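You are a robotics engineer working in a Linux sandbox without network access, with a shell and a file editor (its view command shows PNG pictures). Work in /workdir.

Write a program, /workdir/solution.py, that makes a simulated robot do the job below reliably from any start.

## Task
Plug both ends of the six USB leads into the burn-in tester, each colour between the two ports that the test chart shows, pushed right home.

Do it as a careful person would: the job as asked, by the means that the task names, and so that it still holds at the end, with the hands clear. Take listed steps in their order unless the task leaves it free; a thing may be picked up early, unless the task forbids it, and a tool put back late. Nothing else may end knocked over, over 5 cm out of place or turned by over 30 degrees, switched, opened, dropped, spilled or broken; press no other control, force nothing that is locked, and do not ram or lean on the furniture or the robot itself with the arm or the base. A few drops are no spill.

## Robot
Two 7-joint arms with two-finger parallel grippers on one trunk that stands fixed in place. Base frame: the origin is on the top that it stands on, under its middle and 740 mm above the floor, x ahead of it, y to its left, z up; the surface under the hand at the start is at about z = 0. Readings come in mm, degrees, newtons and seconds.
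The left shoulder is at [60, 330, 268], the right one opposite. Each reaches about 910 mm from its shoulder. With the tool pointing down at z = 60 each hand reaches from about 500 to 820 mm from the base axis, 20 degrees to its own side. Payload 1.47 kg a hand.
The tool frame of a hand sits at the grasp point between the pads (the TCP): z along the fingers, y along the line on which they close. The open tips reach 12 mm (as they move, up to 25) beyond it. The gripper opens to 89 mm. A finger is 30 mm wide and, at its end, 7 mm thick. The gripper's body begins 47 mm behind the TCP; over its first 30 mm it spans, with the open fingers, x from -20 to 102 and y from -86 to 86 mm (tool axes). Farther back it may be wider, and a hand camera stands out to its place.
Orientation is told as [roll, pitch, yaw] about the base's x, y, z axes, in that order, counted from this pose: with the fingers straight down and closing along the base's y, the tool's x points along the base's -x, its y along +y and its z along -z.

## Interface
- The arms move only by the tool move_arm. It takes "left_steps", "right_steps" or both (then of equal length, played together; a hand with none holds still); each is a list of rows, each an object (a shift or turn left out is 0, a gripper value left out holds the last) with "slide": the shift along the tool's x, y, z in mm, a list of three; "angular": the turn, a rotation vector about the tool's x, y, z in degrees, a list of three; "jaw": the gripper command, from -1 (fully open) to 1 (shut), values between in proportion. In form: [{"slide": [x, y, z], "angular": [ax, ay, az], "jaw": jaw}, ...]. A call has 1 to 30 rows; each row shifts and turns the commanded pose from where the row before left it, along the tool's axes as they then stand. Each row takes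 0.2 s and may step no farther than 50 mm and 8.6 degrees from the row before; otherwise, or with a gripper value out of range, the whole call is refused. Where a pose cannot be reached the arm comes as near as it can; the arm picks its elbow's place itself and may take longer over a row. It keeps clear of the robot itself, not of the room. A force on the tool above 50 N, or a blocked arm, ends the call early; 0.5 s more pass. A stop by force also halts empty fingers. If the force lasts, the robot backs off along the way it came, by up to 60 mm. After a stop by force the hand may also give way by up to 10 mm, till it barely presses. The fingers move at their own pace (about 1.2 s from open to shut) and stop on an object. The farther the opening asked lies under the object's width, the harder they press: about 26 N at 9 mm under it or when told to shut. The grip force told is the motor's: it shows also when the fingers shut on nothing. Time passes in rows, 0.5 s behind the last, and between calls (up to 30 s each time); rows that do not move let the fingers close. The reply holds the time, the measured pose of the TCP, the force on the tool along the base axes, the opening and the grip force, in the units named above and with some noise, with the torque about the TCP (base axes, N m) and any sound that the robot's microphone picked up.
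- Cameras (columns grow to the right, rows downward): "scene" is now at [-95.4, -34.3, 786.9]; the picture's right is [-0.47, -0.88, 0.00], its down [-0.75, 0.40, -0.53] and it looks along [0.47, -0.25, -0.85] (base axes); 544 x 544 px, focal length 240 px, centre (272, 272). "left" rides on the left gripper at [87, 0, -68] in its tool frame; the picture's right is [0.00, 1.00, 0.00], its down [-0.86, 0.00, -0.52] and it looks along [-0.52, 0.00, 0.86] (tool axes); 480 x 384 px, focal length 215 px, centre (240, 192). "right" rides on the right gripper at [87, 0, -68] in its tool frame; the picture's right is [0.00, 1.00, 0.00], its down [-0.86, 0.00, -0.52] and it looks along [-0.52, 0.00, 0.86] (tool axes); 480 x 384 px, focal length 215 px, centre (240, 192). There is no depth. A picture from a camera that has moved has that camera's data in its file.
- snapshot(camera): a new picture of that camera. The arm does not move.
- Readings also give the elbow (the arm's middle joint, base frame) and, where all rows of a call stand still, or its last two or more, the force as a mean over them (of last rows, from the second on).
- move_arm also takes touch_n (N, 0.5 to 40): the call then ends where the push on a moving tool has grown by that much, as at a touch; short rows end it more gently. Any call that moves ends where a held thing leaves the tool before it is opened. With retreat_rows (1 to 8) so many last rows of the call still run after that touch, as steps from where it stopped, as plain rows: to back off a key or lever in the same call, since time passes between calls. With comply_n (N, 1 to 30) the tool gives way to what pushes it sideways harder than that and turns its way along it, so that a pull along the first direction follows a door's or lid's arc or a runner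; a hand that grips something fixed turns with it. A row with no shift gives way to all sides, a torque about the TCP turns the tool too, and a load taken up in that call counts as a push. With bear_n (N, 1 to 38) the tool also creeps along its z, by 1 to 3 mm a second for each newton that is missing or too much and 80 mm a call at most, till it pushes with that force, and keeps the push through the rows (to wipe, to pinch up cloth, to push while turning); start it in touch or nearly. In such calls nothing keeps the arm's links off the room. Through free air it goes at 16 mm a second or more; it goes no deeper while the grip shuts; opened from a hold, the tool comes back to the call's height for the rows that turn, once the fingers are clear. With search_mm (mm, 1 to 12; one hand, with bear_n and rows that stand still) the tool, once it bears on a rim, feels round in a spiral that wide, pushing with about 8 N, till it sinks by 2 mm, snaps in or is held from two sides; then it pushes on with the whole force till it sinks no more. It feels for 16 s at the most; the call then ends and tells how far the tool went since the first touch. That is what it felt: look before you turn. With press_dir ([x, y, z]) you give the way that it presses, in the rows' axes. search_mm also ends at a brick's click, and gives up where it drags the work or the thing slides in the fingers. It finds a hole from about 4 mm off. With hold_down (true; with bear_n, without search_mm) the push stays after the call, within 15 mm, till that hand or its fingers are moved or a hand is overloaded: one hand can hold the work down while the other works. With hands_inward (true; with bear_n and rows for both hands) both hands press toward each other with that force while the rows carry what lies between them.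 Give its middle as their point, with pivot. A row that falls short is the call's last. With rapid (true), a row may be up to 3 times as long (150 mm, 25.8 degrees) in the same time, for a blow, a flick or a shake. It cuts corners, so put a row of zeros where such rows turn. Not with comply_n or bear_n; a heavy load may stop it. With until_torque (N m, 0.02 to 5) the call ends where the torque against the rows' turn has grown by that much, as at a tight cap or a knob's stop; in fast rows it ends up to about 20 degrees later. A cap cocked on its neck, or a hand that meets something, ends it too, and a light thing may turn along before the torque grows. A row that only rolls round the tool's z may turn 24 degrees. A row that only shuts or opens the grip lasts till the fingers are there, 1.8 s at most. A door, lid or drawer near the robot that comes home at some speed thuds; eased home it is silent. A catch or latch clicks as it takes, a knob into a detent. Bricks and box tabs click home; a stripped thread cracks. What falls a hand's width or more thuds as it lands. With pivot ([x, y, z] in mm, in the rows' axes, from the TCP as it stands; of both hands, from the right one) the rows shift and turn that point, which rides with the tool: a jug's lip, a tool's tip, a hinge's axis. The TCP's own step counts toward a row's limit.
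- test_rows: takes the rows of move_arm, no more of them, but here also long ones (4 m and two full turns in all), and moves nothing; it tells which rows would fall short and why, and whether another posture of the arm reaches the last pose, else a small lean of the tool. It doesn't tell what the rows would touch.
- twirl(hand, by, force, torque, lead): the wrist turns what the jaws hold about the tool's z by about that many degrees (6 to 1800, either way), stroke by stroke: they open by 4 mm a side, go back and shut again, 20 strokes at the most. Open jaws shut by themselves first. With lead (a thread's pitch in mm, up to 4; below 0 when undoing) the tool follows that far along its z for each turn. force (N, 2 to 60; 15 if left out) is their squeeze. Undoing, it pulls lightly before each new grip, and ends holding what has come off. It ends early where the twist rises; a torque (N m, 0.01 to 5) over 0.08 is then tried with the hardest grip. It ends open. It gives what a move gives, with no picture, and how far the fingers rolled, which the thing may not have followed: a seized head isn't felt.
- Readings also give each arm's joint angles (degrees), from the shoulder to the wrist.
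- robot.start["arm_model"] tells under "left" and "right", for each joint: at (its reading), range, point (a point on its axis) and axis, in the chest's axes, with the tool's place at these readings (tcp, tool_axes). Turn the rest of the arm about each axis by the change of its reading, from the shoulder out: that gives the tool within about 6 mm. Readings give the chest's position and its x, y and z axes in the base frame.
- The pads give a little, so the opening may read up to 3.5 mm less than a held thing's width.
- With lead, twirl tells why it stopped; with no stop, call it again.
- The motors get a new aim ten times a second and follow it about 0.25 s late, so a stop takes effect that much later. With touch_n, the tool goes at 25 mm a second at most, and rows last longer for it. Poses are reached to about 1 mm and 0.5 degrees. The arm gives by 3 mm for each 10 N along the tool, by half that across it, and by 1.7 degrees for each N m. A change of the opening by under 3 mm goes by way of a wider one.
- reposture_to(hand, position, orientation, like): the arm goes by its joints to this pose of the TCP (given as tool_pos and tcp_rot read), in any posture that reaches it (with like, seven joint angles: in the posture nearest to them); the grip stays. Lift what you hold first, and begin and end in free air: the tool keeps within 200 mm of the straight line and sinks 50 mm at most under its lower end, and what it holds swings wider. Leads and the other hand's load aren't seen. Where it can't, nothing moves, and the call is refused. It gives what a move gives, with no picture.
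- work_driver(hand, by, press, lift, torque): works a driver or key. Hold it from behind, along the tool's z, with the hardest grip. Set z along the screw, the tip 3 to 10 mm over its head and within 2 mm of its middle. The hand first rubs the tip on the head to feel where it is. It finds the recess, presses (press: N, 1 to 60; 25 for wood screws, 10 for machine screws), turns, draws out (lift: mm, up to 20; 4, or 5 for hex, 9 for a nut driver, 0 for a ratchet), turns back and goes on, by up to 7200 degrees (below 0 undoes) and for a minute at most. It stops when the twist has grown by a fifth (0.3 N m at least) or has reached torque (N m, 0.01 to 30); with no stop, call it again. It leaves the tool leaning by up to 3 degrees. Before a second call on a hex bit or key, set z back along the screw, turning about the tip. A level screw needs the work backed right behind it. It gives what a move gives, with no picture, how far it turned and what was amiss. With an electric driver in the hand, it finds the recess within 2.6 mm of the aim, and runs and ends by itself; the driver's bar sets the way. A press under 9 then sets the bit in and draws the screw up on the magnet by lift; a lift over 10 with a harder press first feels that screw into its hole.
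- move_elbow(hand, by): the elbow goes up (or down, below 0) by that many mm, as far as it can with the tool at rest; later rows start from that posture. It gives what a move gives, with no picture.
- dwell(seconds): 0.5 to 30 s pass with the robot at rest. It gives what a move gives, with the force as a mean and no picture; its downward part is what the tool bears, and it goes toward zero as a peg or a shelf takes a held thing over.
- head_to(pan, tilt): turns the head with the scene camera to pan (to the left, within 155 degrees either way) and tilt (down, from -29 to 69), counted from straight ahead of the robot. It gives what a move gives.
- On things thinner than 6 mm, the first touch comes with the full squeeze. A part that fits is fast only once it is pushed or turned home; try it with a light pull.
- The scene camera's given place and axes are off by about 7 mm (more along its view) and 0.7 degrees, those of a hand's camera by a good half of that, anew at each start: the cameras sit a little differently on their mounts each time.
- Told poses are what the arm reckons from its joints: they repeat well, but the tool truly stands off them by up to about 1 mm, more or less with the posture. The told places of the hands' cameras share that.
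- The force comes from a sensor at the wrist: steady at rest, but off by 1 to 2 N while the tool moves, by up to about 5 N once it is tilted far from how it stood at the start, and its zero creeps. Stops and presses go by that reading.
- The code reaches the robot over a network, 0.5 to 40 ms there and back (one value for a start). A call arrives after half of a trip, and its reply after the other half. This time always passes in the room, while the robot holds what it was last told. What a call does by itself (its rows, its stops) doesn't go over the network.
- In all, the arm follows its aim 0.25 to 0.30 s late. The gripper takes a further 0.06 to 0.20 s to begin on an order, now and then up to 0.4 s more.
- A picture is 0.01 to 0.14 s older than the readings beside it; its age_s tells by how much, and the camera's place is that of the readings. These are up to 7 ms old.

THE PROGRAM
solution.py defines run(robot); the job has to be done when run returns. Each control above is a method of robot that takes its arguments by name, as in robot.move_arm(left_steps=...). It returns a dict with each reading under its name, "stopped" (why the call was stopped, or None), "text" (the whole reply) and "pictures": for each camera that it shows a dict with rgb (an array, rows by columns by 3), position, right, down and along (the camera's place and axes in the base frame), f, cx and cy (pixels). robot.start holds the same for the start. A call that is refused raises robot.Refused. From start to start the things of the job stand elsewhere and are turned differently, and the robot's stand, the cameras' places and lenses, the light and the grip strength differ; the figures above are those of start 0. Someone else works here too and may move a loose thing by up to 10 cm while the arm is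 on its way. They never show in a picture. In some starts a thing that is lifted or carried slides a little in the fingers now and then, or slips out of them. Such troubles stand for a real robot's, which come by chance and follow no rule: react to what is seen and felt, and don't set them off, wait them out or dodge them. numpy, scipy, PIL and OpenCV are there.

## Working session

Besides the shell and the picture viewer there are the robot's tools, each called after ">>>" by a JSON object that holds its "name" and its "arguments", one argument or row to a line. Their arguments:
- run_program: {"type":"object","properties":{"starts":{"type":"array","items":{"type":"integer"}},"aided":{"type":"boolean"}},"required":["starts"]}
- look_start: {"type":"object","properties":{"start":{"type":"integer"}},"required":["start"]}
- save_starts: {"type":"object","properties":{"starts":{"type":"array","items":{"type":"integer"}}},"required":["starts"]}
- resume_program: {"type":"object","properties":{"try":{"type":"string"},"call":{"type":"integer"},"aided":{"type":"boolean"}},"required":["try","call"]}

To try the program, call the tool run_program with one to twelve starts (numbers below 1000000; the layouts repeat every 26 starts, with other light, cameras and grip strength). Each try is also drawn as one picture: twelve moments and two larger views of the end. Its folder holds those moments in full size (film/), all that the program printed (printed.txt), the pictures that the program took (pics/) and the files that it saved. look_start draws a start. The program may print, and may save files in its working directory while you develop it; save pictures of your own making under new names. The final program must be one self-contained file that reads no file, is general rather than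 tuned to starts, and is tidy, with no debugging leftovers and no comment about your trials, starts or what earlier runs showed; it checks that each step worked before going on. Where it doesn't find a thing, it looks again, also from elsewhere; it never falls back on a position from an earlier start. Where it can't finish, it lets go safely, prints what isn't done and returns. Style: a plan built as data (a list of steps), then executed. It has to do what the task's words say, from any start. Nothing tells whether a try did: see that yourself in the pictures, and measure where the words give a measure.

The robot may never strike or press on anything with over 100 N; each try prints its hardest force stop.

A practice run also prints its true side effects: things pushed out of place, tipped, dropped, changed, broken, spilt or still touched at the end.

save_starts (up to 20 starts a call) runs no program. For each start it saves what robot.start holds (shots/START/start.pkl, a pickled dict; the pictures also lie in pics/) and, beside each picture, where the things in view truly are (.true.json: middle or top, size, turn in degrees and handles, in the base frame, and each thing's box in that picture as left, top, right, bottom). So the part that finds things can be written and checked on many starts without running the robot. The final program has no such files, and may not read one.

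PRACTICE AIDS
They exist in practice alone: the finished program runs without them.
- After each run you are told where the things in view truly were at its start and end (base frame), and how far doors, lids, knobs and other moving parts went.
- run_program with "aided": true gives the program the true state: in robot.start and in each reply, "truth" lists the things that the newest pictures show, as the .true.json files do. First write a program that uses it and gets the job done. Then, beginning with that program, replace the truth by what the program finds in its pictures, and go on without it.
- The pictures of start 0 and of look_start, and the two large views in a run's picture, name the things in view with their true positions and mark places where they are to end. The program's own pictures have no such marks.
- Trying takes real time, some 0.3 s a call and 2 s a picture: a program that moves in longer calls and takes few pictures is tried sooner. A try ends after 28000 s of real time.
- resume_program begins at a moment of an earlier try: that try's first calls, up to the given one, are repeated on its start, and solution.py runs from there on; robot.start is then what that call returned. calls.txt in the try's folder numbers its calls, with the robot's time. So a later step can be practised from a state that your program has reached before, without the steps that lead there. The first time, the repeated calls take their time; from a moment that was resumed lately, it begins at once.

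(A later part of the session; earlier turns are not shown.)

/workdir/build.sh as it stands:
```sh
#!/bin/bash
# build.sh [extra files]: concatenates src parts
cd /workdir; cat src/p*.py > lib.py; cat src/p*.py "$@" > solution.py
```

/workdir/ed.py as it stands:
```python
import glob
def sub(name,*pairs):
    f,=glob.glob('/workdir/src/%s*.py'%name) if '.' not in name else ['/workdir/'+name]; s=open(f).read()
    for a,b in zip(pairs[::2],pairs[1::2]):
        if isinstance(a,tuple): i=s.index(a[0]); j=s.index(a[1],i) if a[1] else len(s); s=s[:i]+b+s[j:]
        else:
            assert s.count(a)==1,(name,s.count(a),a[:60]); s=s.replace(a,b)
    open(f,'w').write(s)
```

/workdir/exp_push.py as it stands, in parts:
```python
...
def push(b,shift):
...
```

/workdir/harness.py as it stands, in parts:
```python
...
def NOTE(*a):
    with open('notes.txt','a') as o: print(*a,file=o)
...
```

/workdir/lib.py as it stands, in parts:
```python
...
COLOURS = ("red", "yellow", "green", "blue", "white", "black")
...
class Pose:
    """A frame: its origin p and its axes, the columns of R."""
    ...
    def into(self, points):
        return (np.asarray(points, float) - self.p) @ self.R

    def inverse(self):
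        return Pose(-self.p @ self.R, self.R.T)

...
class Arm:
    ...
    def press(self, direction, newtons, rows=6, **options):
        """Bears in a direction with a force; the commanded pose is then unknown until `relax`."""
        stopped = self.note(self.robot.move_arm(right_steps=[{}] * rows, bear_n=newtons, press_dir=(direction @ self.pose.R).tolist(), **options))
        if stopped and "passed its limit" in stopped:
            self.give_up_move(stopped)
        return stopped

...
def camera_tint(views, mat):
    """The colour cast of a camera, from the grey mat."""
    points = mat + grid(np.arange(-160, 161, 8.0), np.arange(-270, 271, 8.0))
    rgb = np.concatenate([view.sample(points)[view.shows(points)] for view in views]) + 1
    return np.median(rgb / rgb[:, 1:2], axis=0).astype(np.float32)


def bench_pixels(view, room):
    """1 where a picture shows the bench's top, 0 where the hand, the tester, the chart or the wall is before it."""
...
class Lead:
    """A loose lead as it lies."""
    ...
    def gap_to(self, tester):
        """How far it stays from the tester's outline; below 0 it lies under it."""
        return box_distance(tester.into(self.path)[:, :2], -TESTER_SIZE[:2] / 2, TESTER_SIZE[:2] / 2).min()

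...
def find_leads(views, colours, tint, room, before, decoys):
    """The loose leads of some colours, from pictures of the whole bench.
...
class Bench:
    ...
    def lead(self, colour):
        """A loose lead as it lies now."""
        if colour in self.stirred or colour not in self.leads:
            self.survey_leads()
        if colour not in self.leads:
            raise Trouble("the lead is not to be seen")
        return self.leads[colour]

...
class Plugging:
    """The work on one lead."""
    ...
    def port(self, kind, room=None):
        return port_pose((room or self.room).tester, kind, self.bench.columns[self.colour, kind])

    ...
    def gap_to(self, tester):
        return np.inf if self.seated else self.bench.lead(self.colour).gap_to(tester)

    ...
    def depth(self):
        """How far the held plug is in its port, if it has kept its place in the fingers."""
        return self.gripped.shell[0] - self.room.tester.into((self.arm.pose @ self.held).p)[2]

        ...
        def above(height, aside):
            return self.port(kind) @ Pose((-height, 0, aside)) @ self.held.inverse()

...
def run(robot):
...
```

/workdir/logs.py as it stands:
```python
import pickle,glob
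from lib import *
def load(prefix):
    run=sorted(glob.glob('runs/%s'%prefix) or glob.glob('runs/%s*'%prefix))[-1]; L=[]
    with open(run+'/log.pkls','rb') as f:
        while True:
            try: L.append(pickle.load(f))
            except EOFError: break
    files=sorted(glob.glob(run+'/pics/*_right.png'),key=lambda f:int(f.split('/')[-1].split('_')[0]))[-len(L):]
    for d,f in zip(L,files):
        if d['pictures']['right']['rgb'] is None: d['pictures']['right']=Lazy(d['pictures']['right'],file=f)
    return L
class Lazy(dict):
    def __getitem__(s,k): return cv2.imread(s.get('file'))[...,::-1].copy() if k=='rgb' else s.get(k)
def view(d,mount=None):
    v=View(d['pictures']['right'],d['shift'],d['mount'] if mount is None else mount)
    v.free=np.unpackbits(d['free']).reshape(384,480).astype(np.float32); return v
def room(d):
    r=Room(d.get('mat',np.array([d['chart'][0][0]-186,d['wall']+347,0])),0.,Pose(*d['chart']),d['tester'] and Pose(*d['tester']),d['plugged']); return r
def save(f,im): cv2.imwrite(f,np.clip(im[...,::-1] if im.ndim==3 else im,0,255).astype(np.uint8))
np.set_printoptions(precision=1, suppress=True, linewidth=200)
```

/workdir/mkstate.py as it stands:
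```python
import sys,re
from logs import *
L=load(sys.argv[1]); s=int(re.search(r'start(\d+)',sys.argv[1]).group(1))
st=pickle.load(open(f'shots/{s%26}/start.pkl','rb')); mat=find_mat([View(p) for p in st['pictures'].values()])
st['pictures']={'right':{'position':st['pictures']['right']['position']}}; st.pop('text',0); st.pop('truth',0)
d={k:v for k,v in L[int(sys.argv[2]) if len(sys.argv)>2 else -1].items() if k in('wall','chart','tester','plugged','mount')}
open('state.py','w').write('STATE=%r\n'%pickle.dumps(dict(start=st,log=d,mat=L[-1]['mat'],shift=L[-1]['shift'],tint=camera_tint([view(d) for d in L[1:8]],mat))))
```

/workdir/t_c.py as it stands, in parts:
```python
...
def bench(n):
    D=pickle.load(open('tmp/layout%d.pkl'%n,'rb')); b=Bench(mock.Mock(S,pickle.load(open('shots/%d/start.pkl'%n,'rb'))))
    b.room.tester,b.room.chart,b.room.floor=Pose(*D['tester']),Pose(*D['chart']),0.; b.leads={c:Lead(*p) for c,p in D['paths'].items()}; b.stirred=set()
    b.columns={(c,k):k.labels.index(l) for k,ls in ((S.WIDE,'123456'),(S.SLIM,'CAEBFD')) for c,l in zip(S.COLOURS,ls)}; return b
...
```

View /workdir/tmp/b.png

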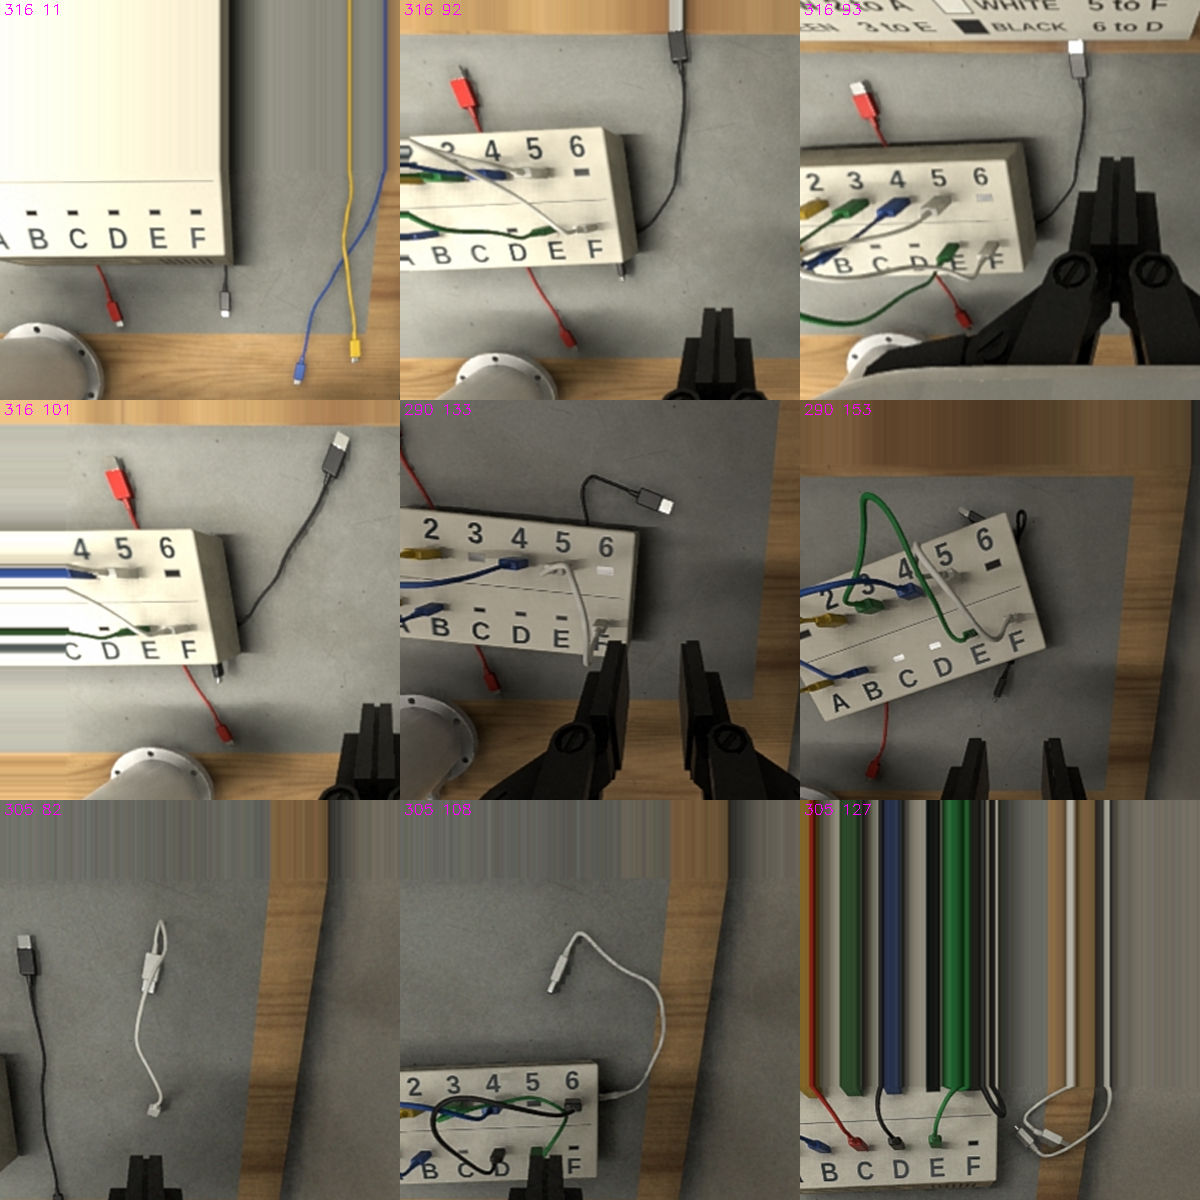

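```bash
cd /workdir && export OMP_NUM_THREADS=1 OPENBLAS_NUM_THREADS=1; cat > t_g0.py <<'E'
import sys
from logs import *
from multiprocessing import Pool
def one(run):
    L=load(run[5:]); D=[d for d in L if d['tag'].startswith('find the leads')]; r=room(D[0]); V=[view(d) for d in D]
    tint=camera_tint([view(d,D[0]['mount']) for d in L if d['tag'].startswith('measure the t')][:7],r.mat)
    for v in V: v.bench=bench_pixels(v,r)
    le=find_leads(V,COLOURS,tint,r,{}, {c:[(np.array([60,-330,0]),70),(np.zeros(3),50)] for c in COLOURS})
    return int(run[-3:])%26,run[-3:],(r.tester.p,r.tester.R),{c:(l.path,l.shown) for c,l in le.items()}
if __name__=='__main__':
    R=sorted(Pool(2).map(one,sorted(r for a in sys.argv[1:] for r in glob.glob('runs/%s*'%a))),key=lambda x:x[:2]); pickle.dump(R,open('tmp/g0.pkl','wb'))
    for n,s,T,le in R:
        T=Pose(*T); print(n,s,*['%s %.0f/%.0f u%.0f'%(c[:3],Lead(p,0).gap_to(T),Lead(np.linspace(p[0],p[-1],69),0).gap_to(T),T.into(p.mean(0))[0]) for c,(p,_) in le.items() if Lead(p,0).gap_to(T)<20],sep=' | ')
E
time python t_g0.py 046 047 048
```

```text
0 | 234 | red -60/-59 u-57 | bla -60/-60 u50
0 | 286 | red -59/-59 u-57 | bla -60/-59 u57
1 | 261 | red 10/14 u-140
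2 | 262
3 | 237 | red -3/-7 u-139 | whi 14/25 u-140 | bla 0/-4 u123
4 | 238 | red -58/-59 u-46 | bla 0/-7 u123
4 | 264 | red -59/-60 u-55 | bla 0/-10 u120
4 | 290 | red -58/-60 u-55 | bla 1/-9 u120
4 | 316 | red -59/-60 u-49 | bla 0/-9 u120
5 | 265 | red -26/-31 u-96
6 | 266 | red 1/5 u-129
8 | 242 | bla -59/-54 u66
8 | 294 | bla -59/-53 u67
9 | 243 | red -58/-60 u-60 | bla 1/-4 u125
9 | 295 | red -58/-60 u-60 | bla 1/-4 u125
11 | 271
12 | 246 | red 5/3 u-102 | bla 11/23 u143
12 | 298 | red 5/4 u-102 | bla 10/23 u142
13 | 273 | red -53/-59 u-63
14 | 248 | red -37/-42 u-79 | bla -52/-38 u79
14 | 300 | red -42/-43 u-76 | bla -32/-39 u86
15 | 249 | red -59/-59 u-39 | whi -23/-20 u-119 | bla 5/6 u122
15 | 275 | red -60/-59 u-39 | whi -21/-20 u-119 | bla 5/6 u122
15 | 301 | red -59/-59 u-37 | whi -25/-21 u-117 | bla 5/6 u122
15 | 327 | red -59/-59 u-39 | whi -24/-20 u-118 | bla 3/4 u121
16 | 276 | bla -42/-38 u83
18 | 252 | yel 14/9 u113 | bla -59/-58 u61
18 | 278 | yel 14/9 u113 | bla -60/-59 u61
19 | 253 | red -42/-45 u-77 | bla -59/-59 u40
19 | 279 | red -43/-45 u-77 | bla -59/-59 u40
19 | 305 | red -43/-45 u-77 | bla -60/-60 u41
19 | 331 | red -42/-45 u-77 | bla -59/-59 u41
20 | 254 | red -59/-58 u-35
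20 | 306 | red -59/-58 u-36
22 | 282
23 | 257
real	1m30.507s
user	2m42.869s
sys	0m1.427s
```

```bash
cd /workdir && export OMP_NUM_THREADS=1 OPENBLAS_NUM_THREADS=1 && grep -l "black.*caught" runs/0[34]*/printed.txt | sed 's/.*runs.\(.*\).printed.txt/\1/' | while read r; do echo -n "$r:L$(( ${r##*start} % 26 )) "; done; echo; ls runs | grep "^0[34]" | while read r; do n=$(( ${r##*start} % 26 )); [ $n = 3 -o $n = 9 ] && echo -n "$r:L$n "; done; echo
python - <<'E'
from ed import sub
sub('p8c',"""        def above(height, aside):
            return self.port(kind) @ Pose((-height, 0, aside)) @ self.held.inverse()

        for aside in (0, 0) if self.left.holds else (0, 0, 4, -4):
""","""        def above(height, aside):
            return self.port(kind) @ Pose((-height, *aside)) @ self.held.inverse()

        for aside in AIMS[:2] if self.left.holds else CLOSE_AIMS if self.bench.tester_rolls else AIMS:
""","""

def rear_grip(""","""AIMS = ((0, 0), (0, 0), (0, 4), (0, -4))    # off a port's middle, for each try at it
CLOSE_AIMS = ((0, 0), (0, -2), (0, 2), (2, -1), (-2, -1), (0, -4), (2, 1), (-2, 1), (0, 4), (2, -3), (-2, -3))


def rear_grip(""")
sub('p7',"""    def photograph(self""","""    @property
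    def tester_rolls(self):
        \"\"\"Whether it stands on two leads, where it yields to the lightest push.\"\"\"
        return sum(lead.gap_to(self.room.tester) < -2 for lead in self.leads.values()) > 1

    def photograph(self""")
E
cat > exp_peck.py <<'E'
_take=Plugging.take_slim; CNT=[0]
def _t(w):
    _take(w); CNT[0]+=1; rng=np.random.default_rng(int(abs(w.arm.mount[0])*1e4)+CNT[0]); a=rng.uniform(0,6.28); e=np.array([0,2.2*np.cos(a),3*np.sin(a)])
    w.held=w.held@Pose(-e); w.plain=(CNT[0]+int(abs(w.arm.mount[0])*1e4))%2; NOTE('INJ',e,'plain' if w.plain else 'search',w.bench.tester_rolls)
Plugging.take_slim=_t
def _in(w):
    arm=w.arm; t=arm.robot.t; T=w.room.tester
    if w.plain: arm.press(-Z,12,rows=4); entered=w.depth()>3
    else: entered=w.depth()>2.5 or arm.press(-Z,12,rows=3,search_mm=1.5)
    NOTE('   peck %.1fs d%.1f'%(arm.robot.t-t,w.depth()),[arm.heard],bool(entered),T.p)
    if entered and 'snap' not in arm.heard: arm.press(-Z,20,rows=3)
    if 'snap' in arm.heard: arm.press(-Z,18,rows=3)
Plugging.work_slim_in=_in
class Done(Exception): pass
def move_tester(*a): raise Done
def _un(*a): raise Done
Plugging.unplug=_un
_run=run
def run(robot):
    try: _run(robot)
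    except Done: pass
E
./build.sh harness.py exp_peck.py; python -c "import solution"
```

```text
031_start107:L3 035_start113:L9 035_start119:L15 036_start144:L14 036_start145:L15 042_start159:L3 046_start237:L3 047_start264:L4 048_start290:L4 048_start295:L9 048_start316:L4 
030_start9:L9 031_start107:L3 032_start3:L3 034_start107:L3 035_start113:L9 042_start159:L3 045_start217:L9 046_start237:L3 046_start243:L9 048_start295:L9 
```

>>> {"name": "run_program", "arguments": {
  "starts": [286,300,305]
}}

```text
start 286: the program ran to its end; ended at 280 s after 200 calls; force stops 0; side effects: none; picture: runs/049_start286/film.png
truly, at the start (base frame, mm): red usb lead middle [333.0, -276.0, 2.0]; red wide plug middle [476.0, -279.0, 4.0], turned -91.0 degrees; red slim plug middle [194.0, -273.0, 4.0], turned -91.0 degrees; yellow usb lead middle [441.0, -594.0, 2.0]; yellow wide plug middle [578.0, -554.0, 4.0], turned -74.0 degrees; yellow slim plug middle [307.0, -633.0, 4.0], turned -74.0 degrees; green usb lead middle [303.0, -37.0, 2.0]; green wide plug middle [431.0, -99.0, 4.0], turned -116.0 degrees; green slim plug middle [177.0, 23.0, 4.0], turned -116.0 degrees; blue usb lead middle [310.0, -527.0, 2.0]; blue wide plug middle [443.0, -478.0, 4.0], turned -70.0 degrees; white usb lead middle [319.0, -139.0, 2.0]; white wide plug middle [460.0, -161.0, 4.0], turned -99.0 degrees; white slim plug middle [182.0, -117.0, 4.0], turned -99.0 degrees; black usb lead middle [309.0, -385.0, 2.0]; black wide plug middle [443.0, -339.0, 5.0], turned -71.0 degrees
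truly, at the end (base frame, mm): red usb lead middle [333.0, -276.0, 2.0]; red wide plug middle [476.0, -279.0, 4.0], turned -91.0 degrees; red slim plug middle [194.0, -272.0, 4.0], turned -91.0 degrees; yellow wide plug middle [578.0, -554.0, 4.0], turned -74.0 degrees; green usb lead middle [303.0, -37.0, 2.0]; green wide plug middle [431.0, -99.0, 4.0], turned -116.0 degrees; green slim plug middle [177.0, 23.0, 4.0], turned -116.0 degrees; blue usb lead middle [302.0, -335.0, 86.0]; blue wide plug middle [381.0, -359.0, 59.0], turned -94.0 degrees; blue slim plug middle [289.0, -326.0, 6.0], turned -90.0 degrees; white usb lead middle [319.0, -139.0, 2.0]; white wide plug middle [460.0, -161.0, 4.0], turned -99.0 degrees; white slim plug middle [182.0, -117.0, 4.0], turned -99.0 degrees; black usb lead middle [308.0, -385.0, 2.0]; black wide plug middle [443.0, -339.0, 5.0], turned -71.0 degrees; black slim plug middle [177.0, -431.0, 4.0], turned -71.0 degrees
blue lead: push the slim plug home: the slim plug does not go in 191

start 300: the program ran to its end; ended at 826 s after 505 calls; force stops 0; side effects: none; picture: runs/049_start300/film.png
truly, at the start (base frame, mm): red usb lead middle [335.0, -251.0, 2.0]; red wide plug middle [477.0, -255.0, 5.0], turned -91.0 degrees; red slim plug middle [195.0, -247.0, 4.0], turned -92.0 degrees; yellow usb lead middle [339.0, -544.0, 2.0]; yellow wide plug middle [482.0, -543.0, 4.0], turned -90.0 degrees; green usb lead middle [396.0, -72.0, 2.0]; green wide plug middle [539.0, -73.0, 4.0], turned -91.0 degrees; green slim plug middle [257.0, -70.0, 4.0], turned -91.0 degrees; blue wide plug middle [369.0, -613.0, 4.0], turned -86.0 degrees; white usb lead middle [396.0, -121.0, 2.0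]; white wide plug middle [539.0, -116.0, 4.0], turned -88.0 degrees; white slim plug middle [257.0, -126.0, 4.0], turned -88.0 degrees; black usb lead middle [333.0, -411.0, 2.0]; black wide plug middle [471.0, -447.0, 4.0], turned -105.0 degrees; black slim plug middle [198.0, -376.0, 4.0], turned -105.0 degrees; test chart middle [618.0, -366.0, 133.0], turned -90.0 degrees
truly, at the end (base frame, mm): red usb lead middle [335.0, -251.0, 2.0]; red wide plug middle [477.0, -255.0, 4.0], turned -91.0 degrees; red slim plug middle [195.0, -247.0, 4.0], turned -92.0 degrees; yellow usb lead middle [379.0, -240.0, 134.0]; yellow wide plug middle [384.0, -270.0, 58.0], turned -103.0 degrees; yellow slim plug middle [345.0, -222.0, 59.0], turned -104.0 degrees; green usb lead middle [353.0, -343.0, 134.0]; green wide plug middle [375.0, -307.0, 58.0], turned -102.0 degrees; green slim plug middle [311.0, -370.0, 60.0], turned -101.0 degrees; blue usb lead middle [372.0, -298.0, 129.0]; blue wide plug middle [367.0, -344.0, 58.0], turned -103.0 degrees; blue slim plug middle [336.0, -259.0, 59.0], turned -104.0 degrees; white usb lead middle [341.0, -398.0, 135.0]; white wide plug middle [358.0, -381.0, 58.0], turned -103.0 degrees; white slim plug middle [302.0, -408.0, 59.0], turned -102.0 degrees; black usb lead middle [330.0, -411.0, 3.0]

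start 305: the program ran to its end; ended at 770 s after 478 calls; force stops 0; side effects: none; picture: runs/049_start305/film.png
truly, at the start (base frame, mm): red usb lead middle [319.0, -332.0, 2.0]; red wide plug middle [461.0, -333.0, 5.0], turned -90.0 degrees; red slim plug middle [180.0, -332.0, 4.0], turned -90.0 degrees; yellow usb lead middle [390.0, -614.0, 2.0]; yellow wide plug middle [532.0, -606.0, 4.0], turned -87.0 degrees; yellow slim plug middle [250.0, -621.0, 4.0], turned -87.0 degrees; green usb lead middle [272.0, -210.0, 3.0]; green wide plug middle [414.0, -207.0, 5.0], turned -90.0 degrees; blue usb lead middle [281.0, -593.0, 2.0]; blue wide plug middle [423.0, -579.0, 4.0], turned -84.0 degrees; blue slim plug middle [142.0, -606.0, 4.0], turned -84.0 degrees; white usb lead middle [318.0, -223.0, 2.0]; white wide plug middle [447.0, -162.0, 4.0], turned -65.0 degrees; white slim plug middle [192.0, -282.0, 4.0], turned -65.0 degrees; black usb lead middle [345.0, -448.0, 2.0]; black wide plug middle [488.0, -446.0, 4.0], turned -89.0 degrees
truly, at the end (base frame, mm): red usb lead middle [319.0, -333.0, 2.0]; red wide plug middle [461.0, -333.0, 5.0], turned -90.0 degrees; red slim plug middle [180.0, -332.0, 4.0], turned -90.0 degrees; yellow usb lead middle [390.0, -614.0, 2.0]; yellow slim plug middle [250.0, -621.0, 4.0], turned -87.0 degrees; green usb lead middle [399.0, -415.0, 94.0]; green wide plug middle [396.0, -349.0, 58.0], turned -88.0 degrees; green slim plug middle [351.0, -427.0, 59.0], turned -90.0 degrees; blue usb lead middle [389.0, -341.0, 129.0]; blue wide plug middle [398.0, -387.0, 58.0], turned -90.0 degrees; blue slim plug middle [347.0, -312.0, 59.0], turned -90.0 degrees; white usb lead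 middle [323.0, -424.0, 87.0]; white wide plug middle [398.0, -426.0, 58.0], turned -88.0 degrees; white slim plug middle [305.0, -454.0, 6.0], turned -122.0 degrees; black usb lead middle [345.0, -448.0, 2.0]; black wide plug middle [488.0, -446.0, 5.0], turned -89.0 degrees
white lead: push the wide plug home: the fingers missed the wide plug 386
white lead: take the slim plug back: the arm has no room for it 432
white lead: push the slim plug home: the slim plug turned in the fingers 464
```

```bash
cd /workdir && ls && wc -l src/* && grep -h "INJ\|peck\|slim" runs/049*/notes.txt | cut -c1-220 | head -150
```

```text
an.py
build.sh
crop.py
dev.py
e1.py
ed.py
ends.py
exp.py
exp_carry.py
exp_cycle.py
exp_peck.py
exp_push.py
exp_search.py
final.sh
harness.py
kin.py
layouts.py
lib.py
logs.py
mkstate.py
mock.py
mont.py
pics
runs
shots
show.py
solution.py
src
st.sh
start0
state.py
surveys.py
t1.py
t_all.py
t_bias.py
t_c.py
t_cal.py
t_carry.py
t_crop.py
t_crop2.py
t_d.py
t_dims.py
t_feas.py
t_g.py
t_g0.py
t_gap.py
t_gap2.py
t_h.py
t_hang.py
t_hang2.py
t_held.py
t_home.py
t_ins.py
t_kink.py
t_lab.py
t_leads.py
t_like.py
t_map.py
t_mock.py
t_moved.py
t_pl.py
t_plug.py
t_pm.py
t_ref.py
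t_ride.py
t_room.py
t_rt.py
t_s.py
t_sg.py
t_sl.py
t_sr.py
t_stat.py
t_tester.py
t_track.py
tmp
trc.py
truth.py
tt.sh
why.py
   200 src/p1_base.py
   251 src/p2_kin.py
   429 src/p3_arm.py
   138 src/p4_tester.py
    63 src/p5_room.py
   198 src/p6a_leads.py
   157 src/p6b_plugs.py
   221 src/p7_survey.py
   177 src/p8a_tester.py
   104 src/p8b_drag.py
   470 src/p8c_plugging.py
   143 src/p9_plan.py
  2551 total
INJ [ 0.   0.8 -2.8] plain True
   peck 1.3s d-1.0 [''] False [ 343.8 -332.1   50.1]
blue slim -1.5 -1.0 [''] [-0.4 -4.1]
   peck 1.4s d-1.0 [''] False [ 346.2 -333.3   50.2]
blue slim -1.4 -1.0 [''] [-0.9 -3.5]
   peck 1.4s d2.0 [''] False [ 346.2 -333.3   50.2]
blue slim -0.4 2.0 [''] [-0.4  2.1]
   peck 1.3s d-0.8 [''] False [ 346.2 -333.3   50.2]
blue slim -1.5 -0.8 [''] [ 1.6 -1.9]
   peck 1.4s d-0.7 [''] False [ 346.2 -333.3   50.2]
blue slim -1.3 -0.7 [''] [-2.3 -2.7]
   peck 1.4s d-1.0 [''] False [ 347.5 -333.8   49.9]
blue slim -1.5 -1.0 [''] [-0.2 -6.3]
   peck 1.4s d-0.9 [''] False [ 349.9 -334.7   50.1]
blue slim -1.6 -0.9 [''] [ 2.2 -1.1]
   peck 1.4s d-1.4 [''] False [ 352.4 -335.4   49.9]
blue slim -1.5 -1.4 [''] [-2.4  0.6]
   peck 1.3s d-1.2 [''] False [ 352.4 -335.4   49.9]
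blue slim -1.6 -1.2 [''] [0.  1.9]
   peck 1.4s d-0.9 [''] False [ 354.9 -336.7   50.1]
blue slim -1.5 -0.9 [''] [ 2.3 -5.4]
   peck 1.4s d-1.0 [''] False [ 356.9 -337.8   50.1]
blue slim -1.5 -1.0 [''] [-1.7 -5.4]
INJ [ 0.  -2.  -1.2] plain True
   peck 1.3s d-2.1 [''] False [ 350.6 -330.    49.2]
white slim -2.7 -2.1 [''] [ 0.7 -3.4]
   peck 1.3s d-2.2 [''] False [ 353.8 -327.8   49.2]
white slim -2.7 -2.2 [''] [-0.5 -4.3]
   peck 1.4s d-2.1 [''] False [ 356.3 -326.2   49.1]
white slim -2.9 -2.1 [''] [-0.7 -0.6]
   peck 1.4s d2.8 ['snap'] False [ 359.4 -324.9   49. ]
white slim -0.9 4.3 ['snap'] [ 0.5 -6. ]
INJ [0.  0.2 3. ] search True
   peck 4.0s d2.6 ['snap'] True [ 347.9 -323.    49. ]
yellow slim -3.4 3.6 ['snap'] [ 1. -7.]
INJ [ 0.  -1.7  1.9] plain True
   peck 1.3s d-3.5 [''] False [ 342.5 -324.5   48.8]
green slim -4.3 -3.5 [''] [-0.5 -4. ]
   peck 1.4s d-0.3 [''] False [ 346.2 -324.    48.9]
green slim -3.3 -0.3 [''] [-0.4 -3.6]
   peck 1.3s d-3.5 [''] False [ 350.5 -321.7   48.7]
green slim -4.1 -3.5 [''] [-0.5 -1.9]
   peck 1.4s d1.6 [''] False [ 354.1 -320.9   48.8]
green slim -2.5 1.6 [''] [ 1.1 -3.2]
INJ [ 0.   1.5 -2.2] search True
   peck 8.7s d3.1 ['snap'] True [ 338.9 -316.2   48.7]
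blue slim -4.5 3.6 ['snap'] [-0.1 -6.3]
INJ [0.  1.9 1.5] search True
   peck 4.1s d5.5 ['snap'] True [ 363.1 -408.1   50.7]
blue slim -1.5 5.9 ['snap'] [ 0.9 -6. ]
INJ [0.  1.6 2.1] plain True
   peck 1.3s d-0.1 [''] False [ 356.7 -410.8   49.9]
green slim -0.6 -0.1 [''] [-0.1 -1.8]
   peck 1.3s d0.8 [''] False [ 358.9 -410.4   49.9]
green slim -0.6 0.8 [''] [-0.8 -3.4]
   peck 1.3s d-0.2 [''] False [ 358.9 -410.4   49.9]
green slim -0.9 -0.2 [''] [0.3 0.6]
   peck 1.3s d-0.3 [''] False [ 362.4 -410.    50.1]
green slim -0.8 -0.3 [''] [ 1.6 -1.8]
   peck 1.4s d4.2 [''] True [ 364.9 -408.9   49.9]
green slim 0.6 7.1 ['snap'] [-3.3 -5.3]
INJ [ 0.  -1.9  1.6] search True
   peck 17.1s d-0.8 [''] False [ 356.9 -404.    49.8]
white slim -1.0 -0.8 [''] [ 1.4 -1. ]
   peck 3.7s d6.8 [''] True [ 356.9 -404.    49.8]
white slim -0.9 13.8 [''] [ 0.3 -5.7]
```

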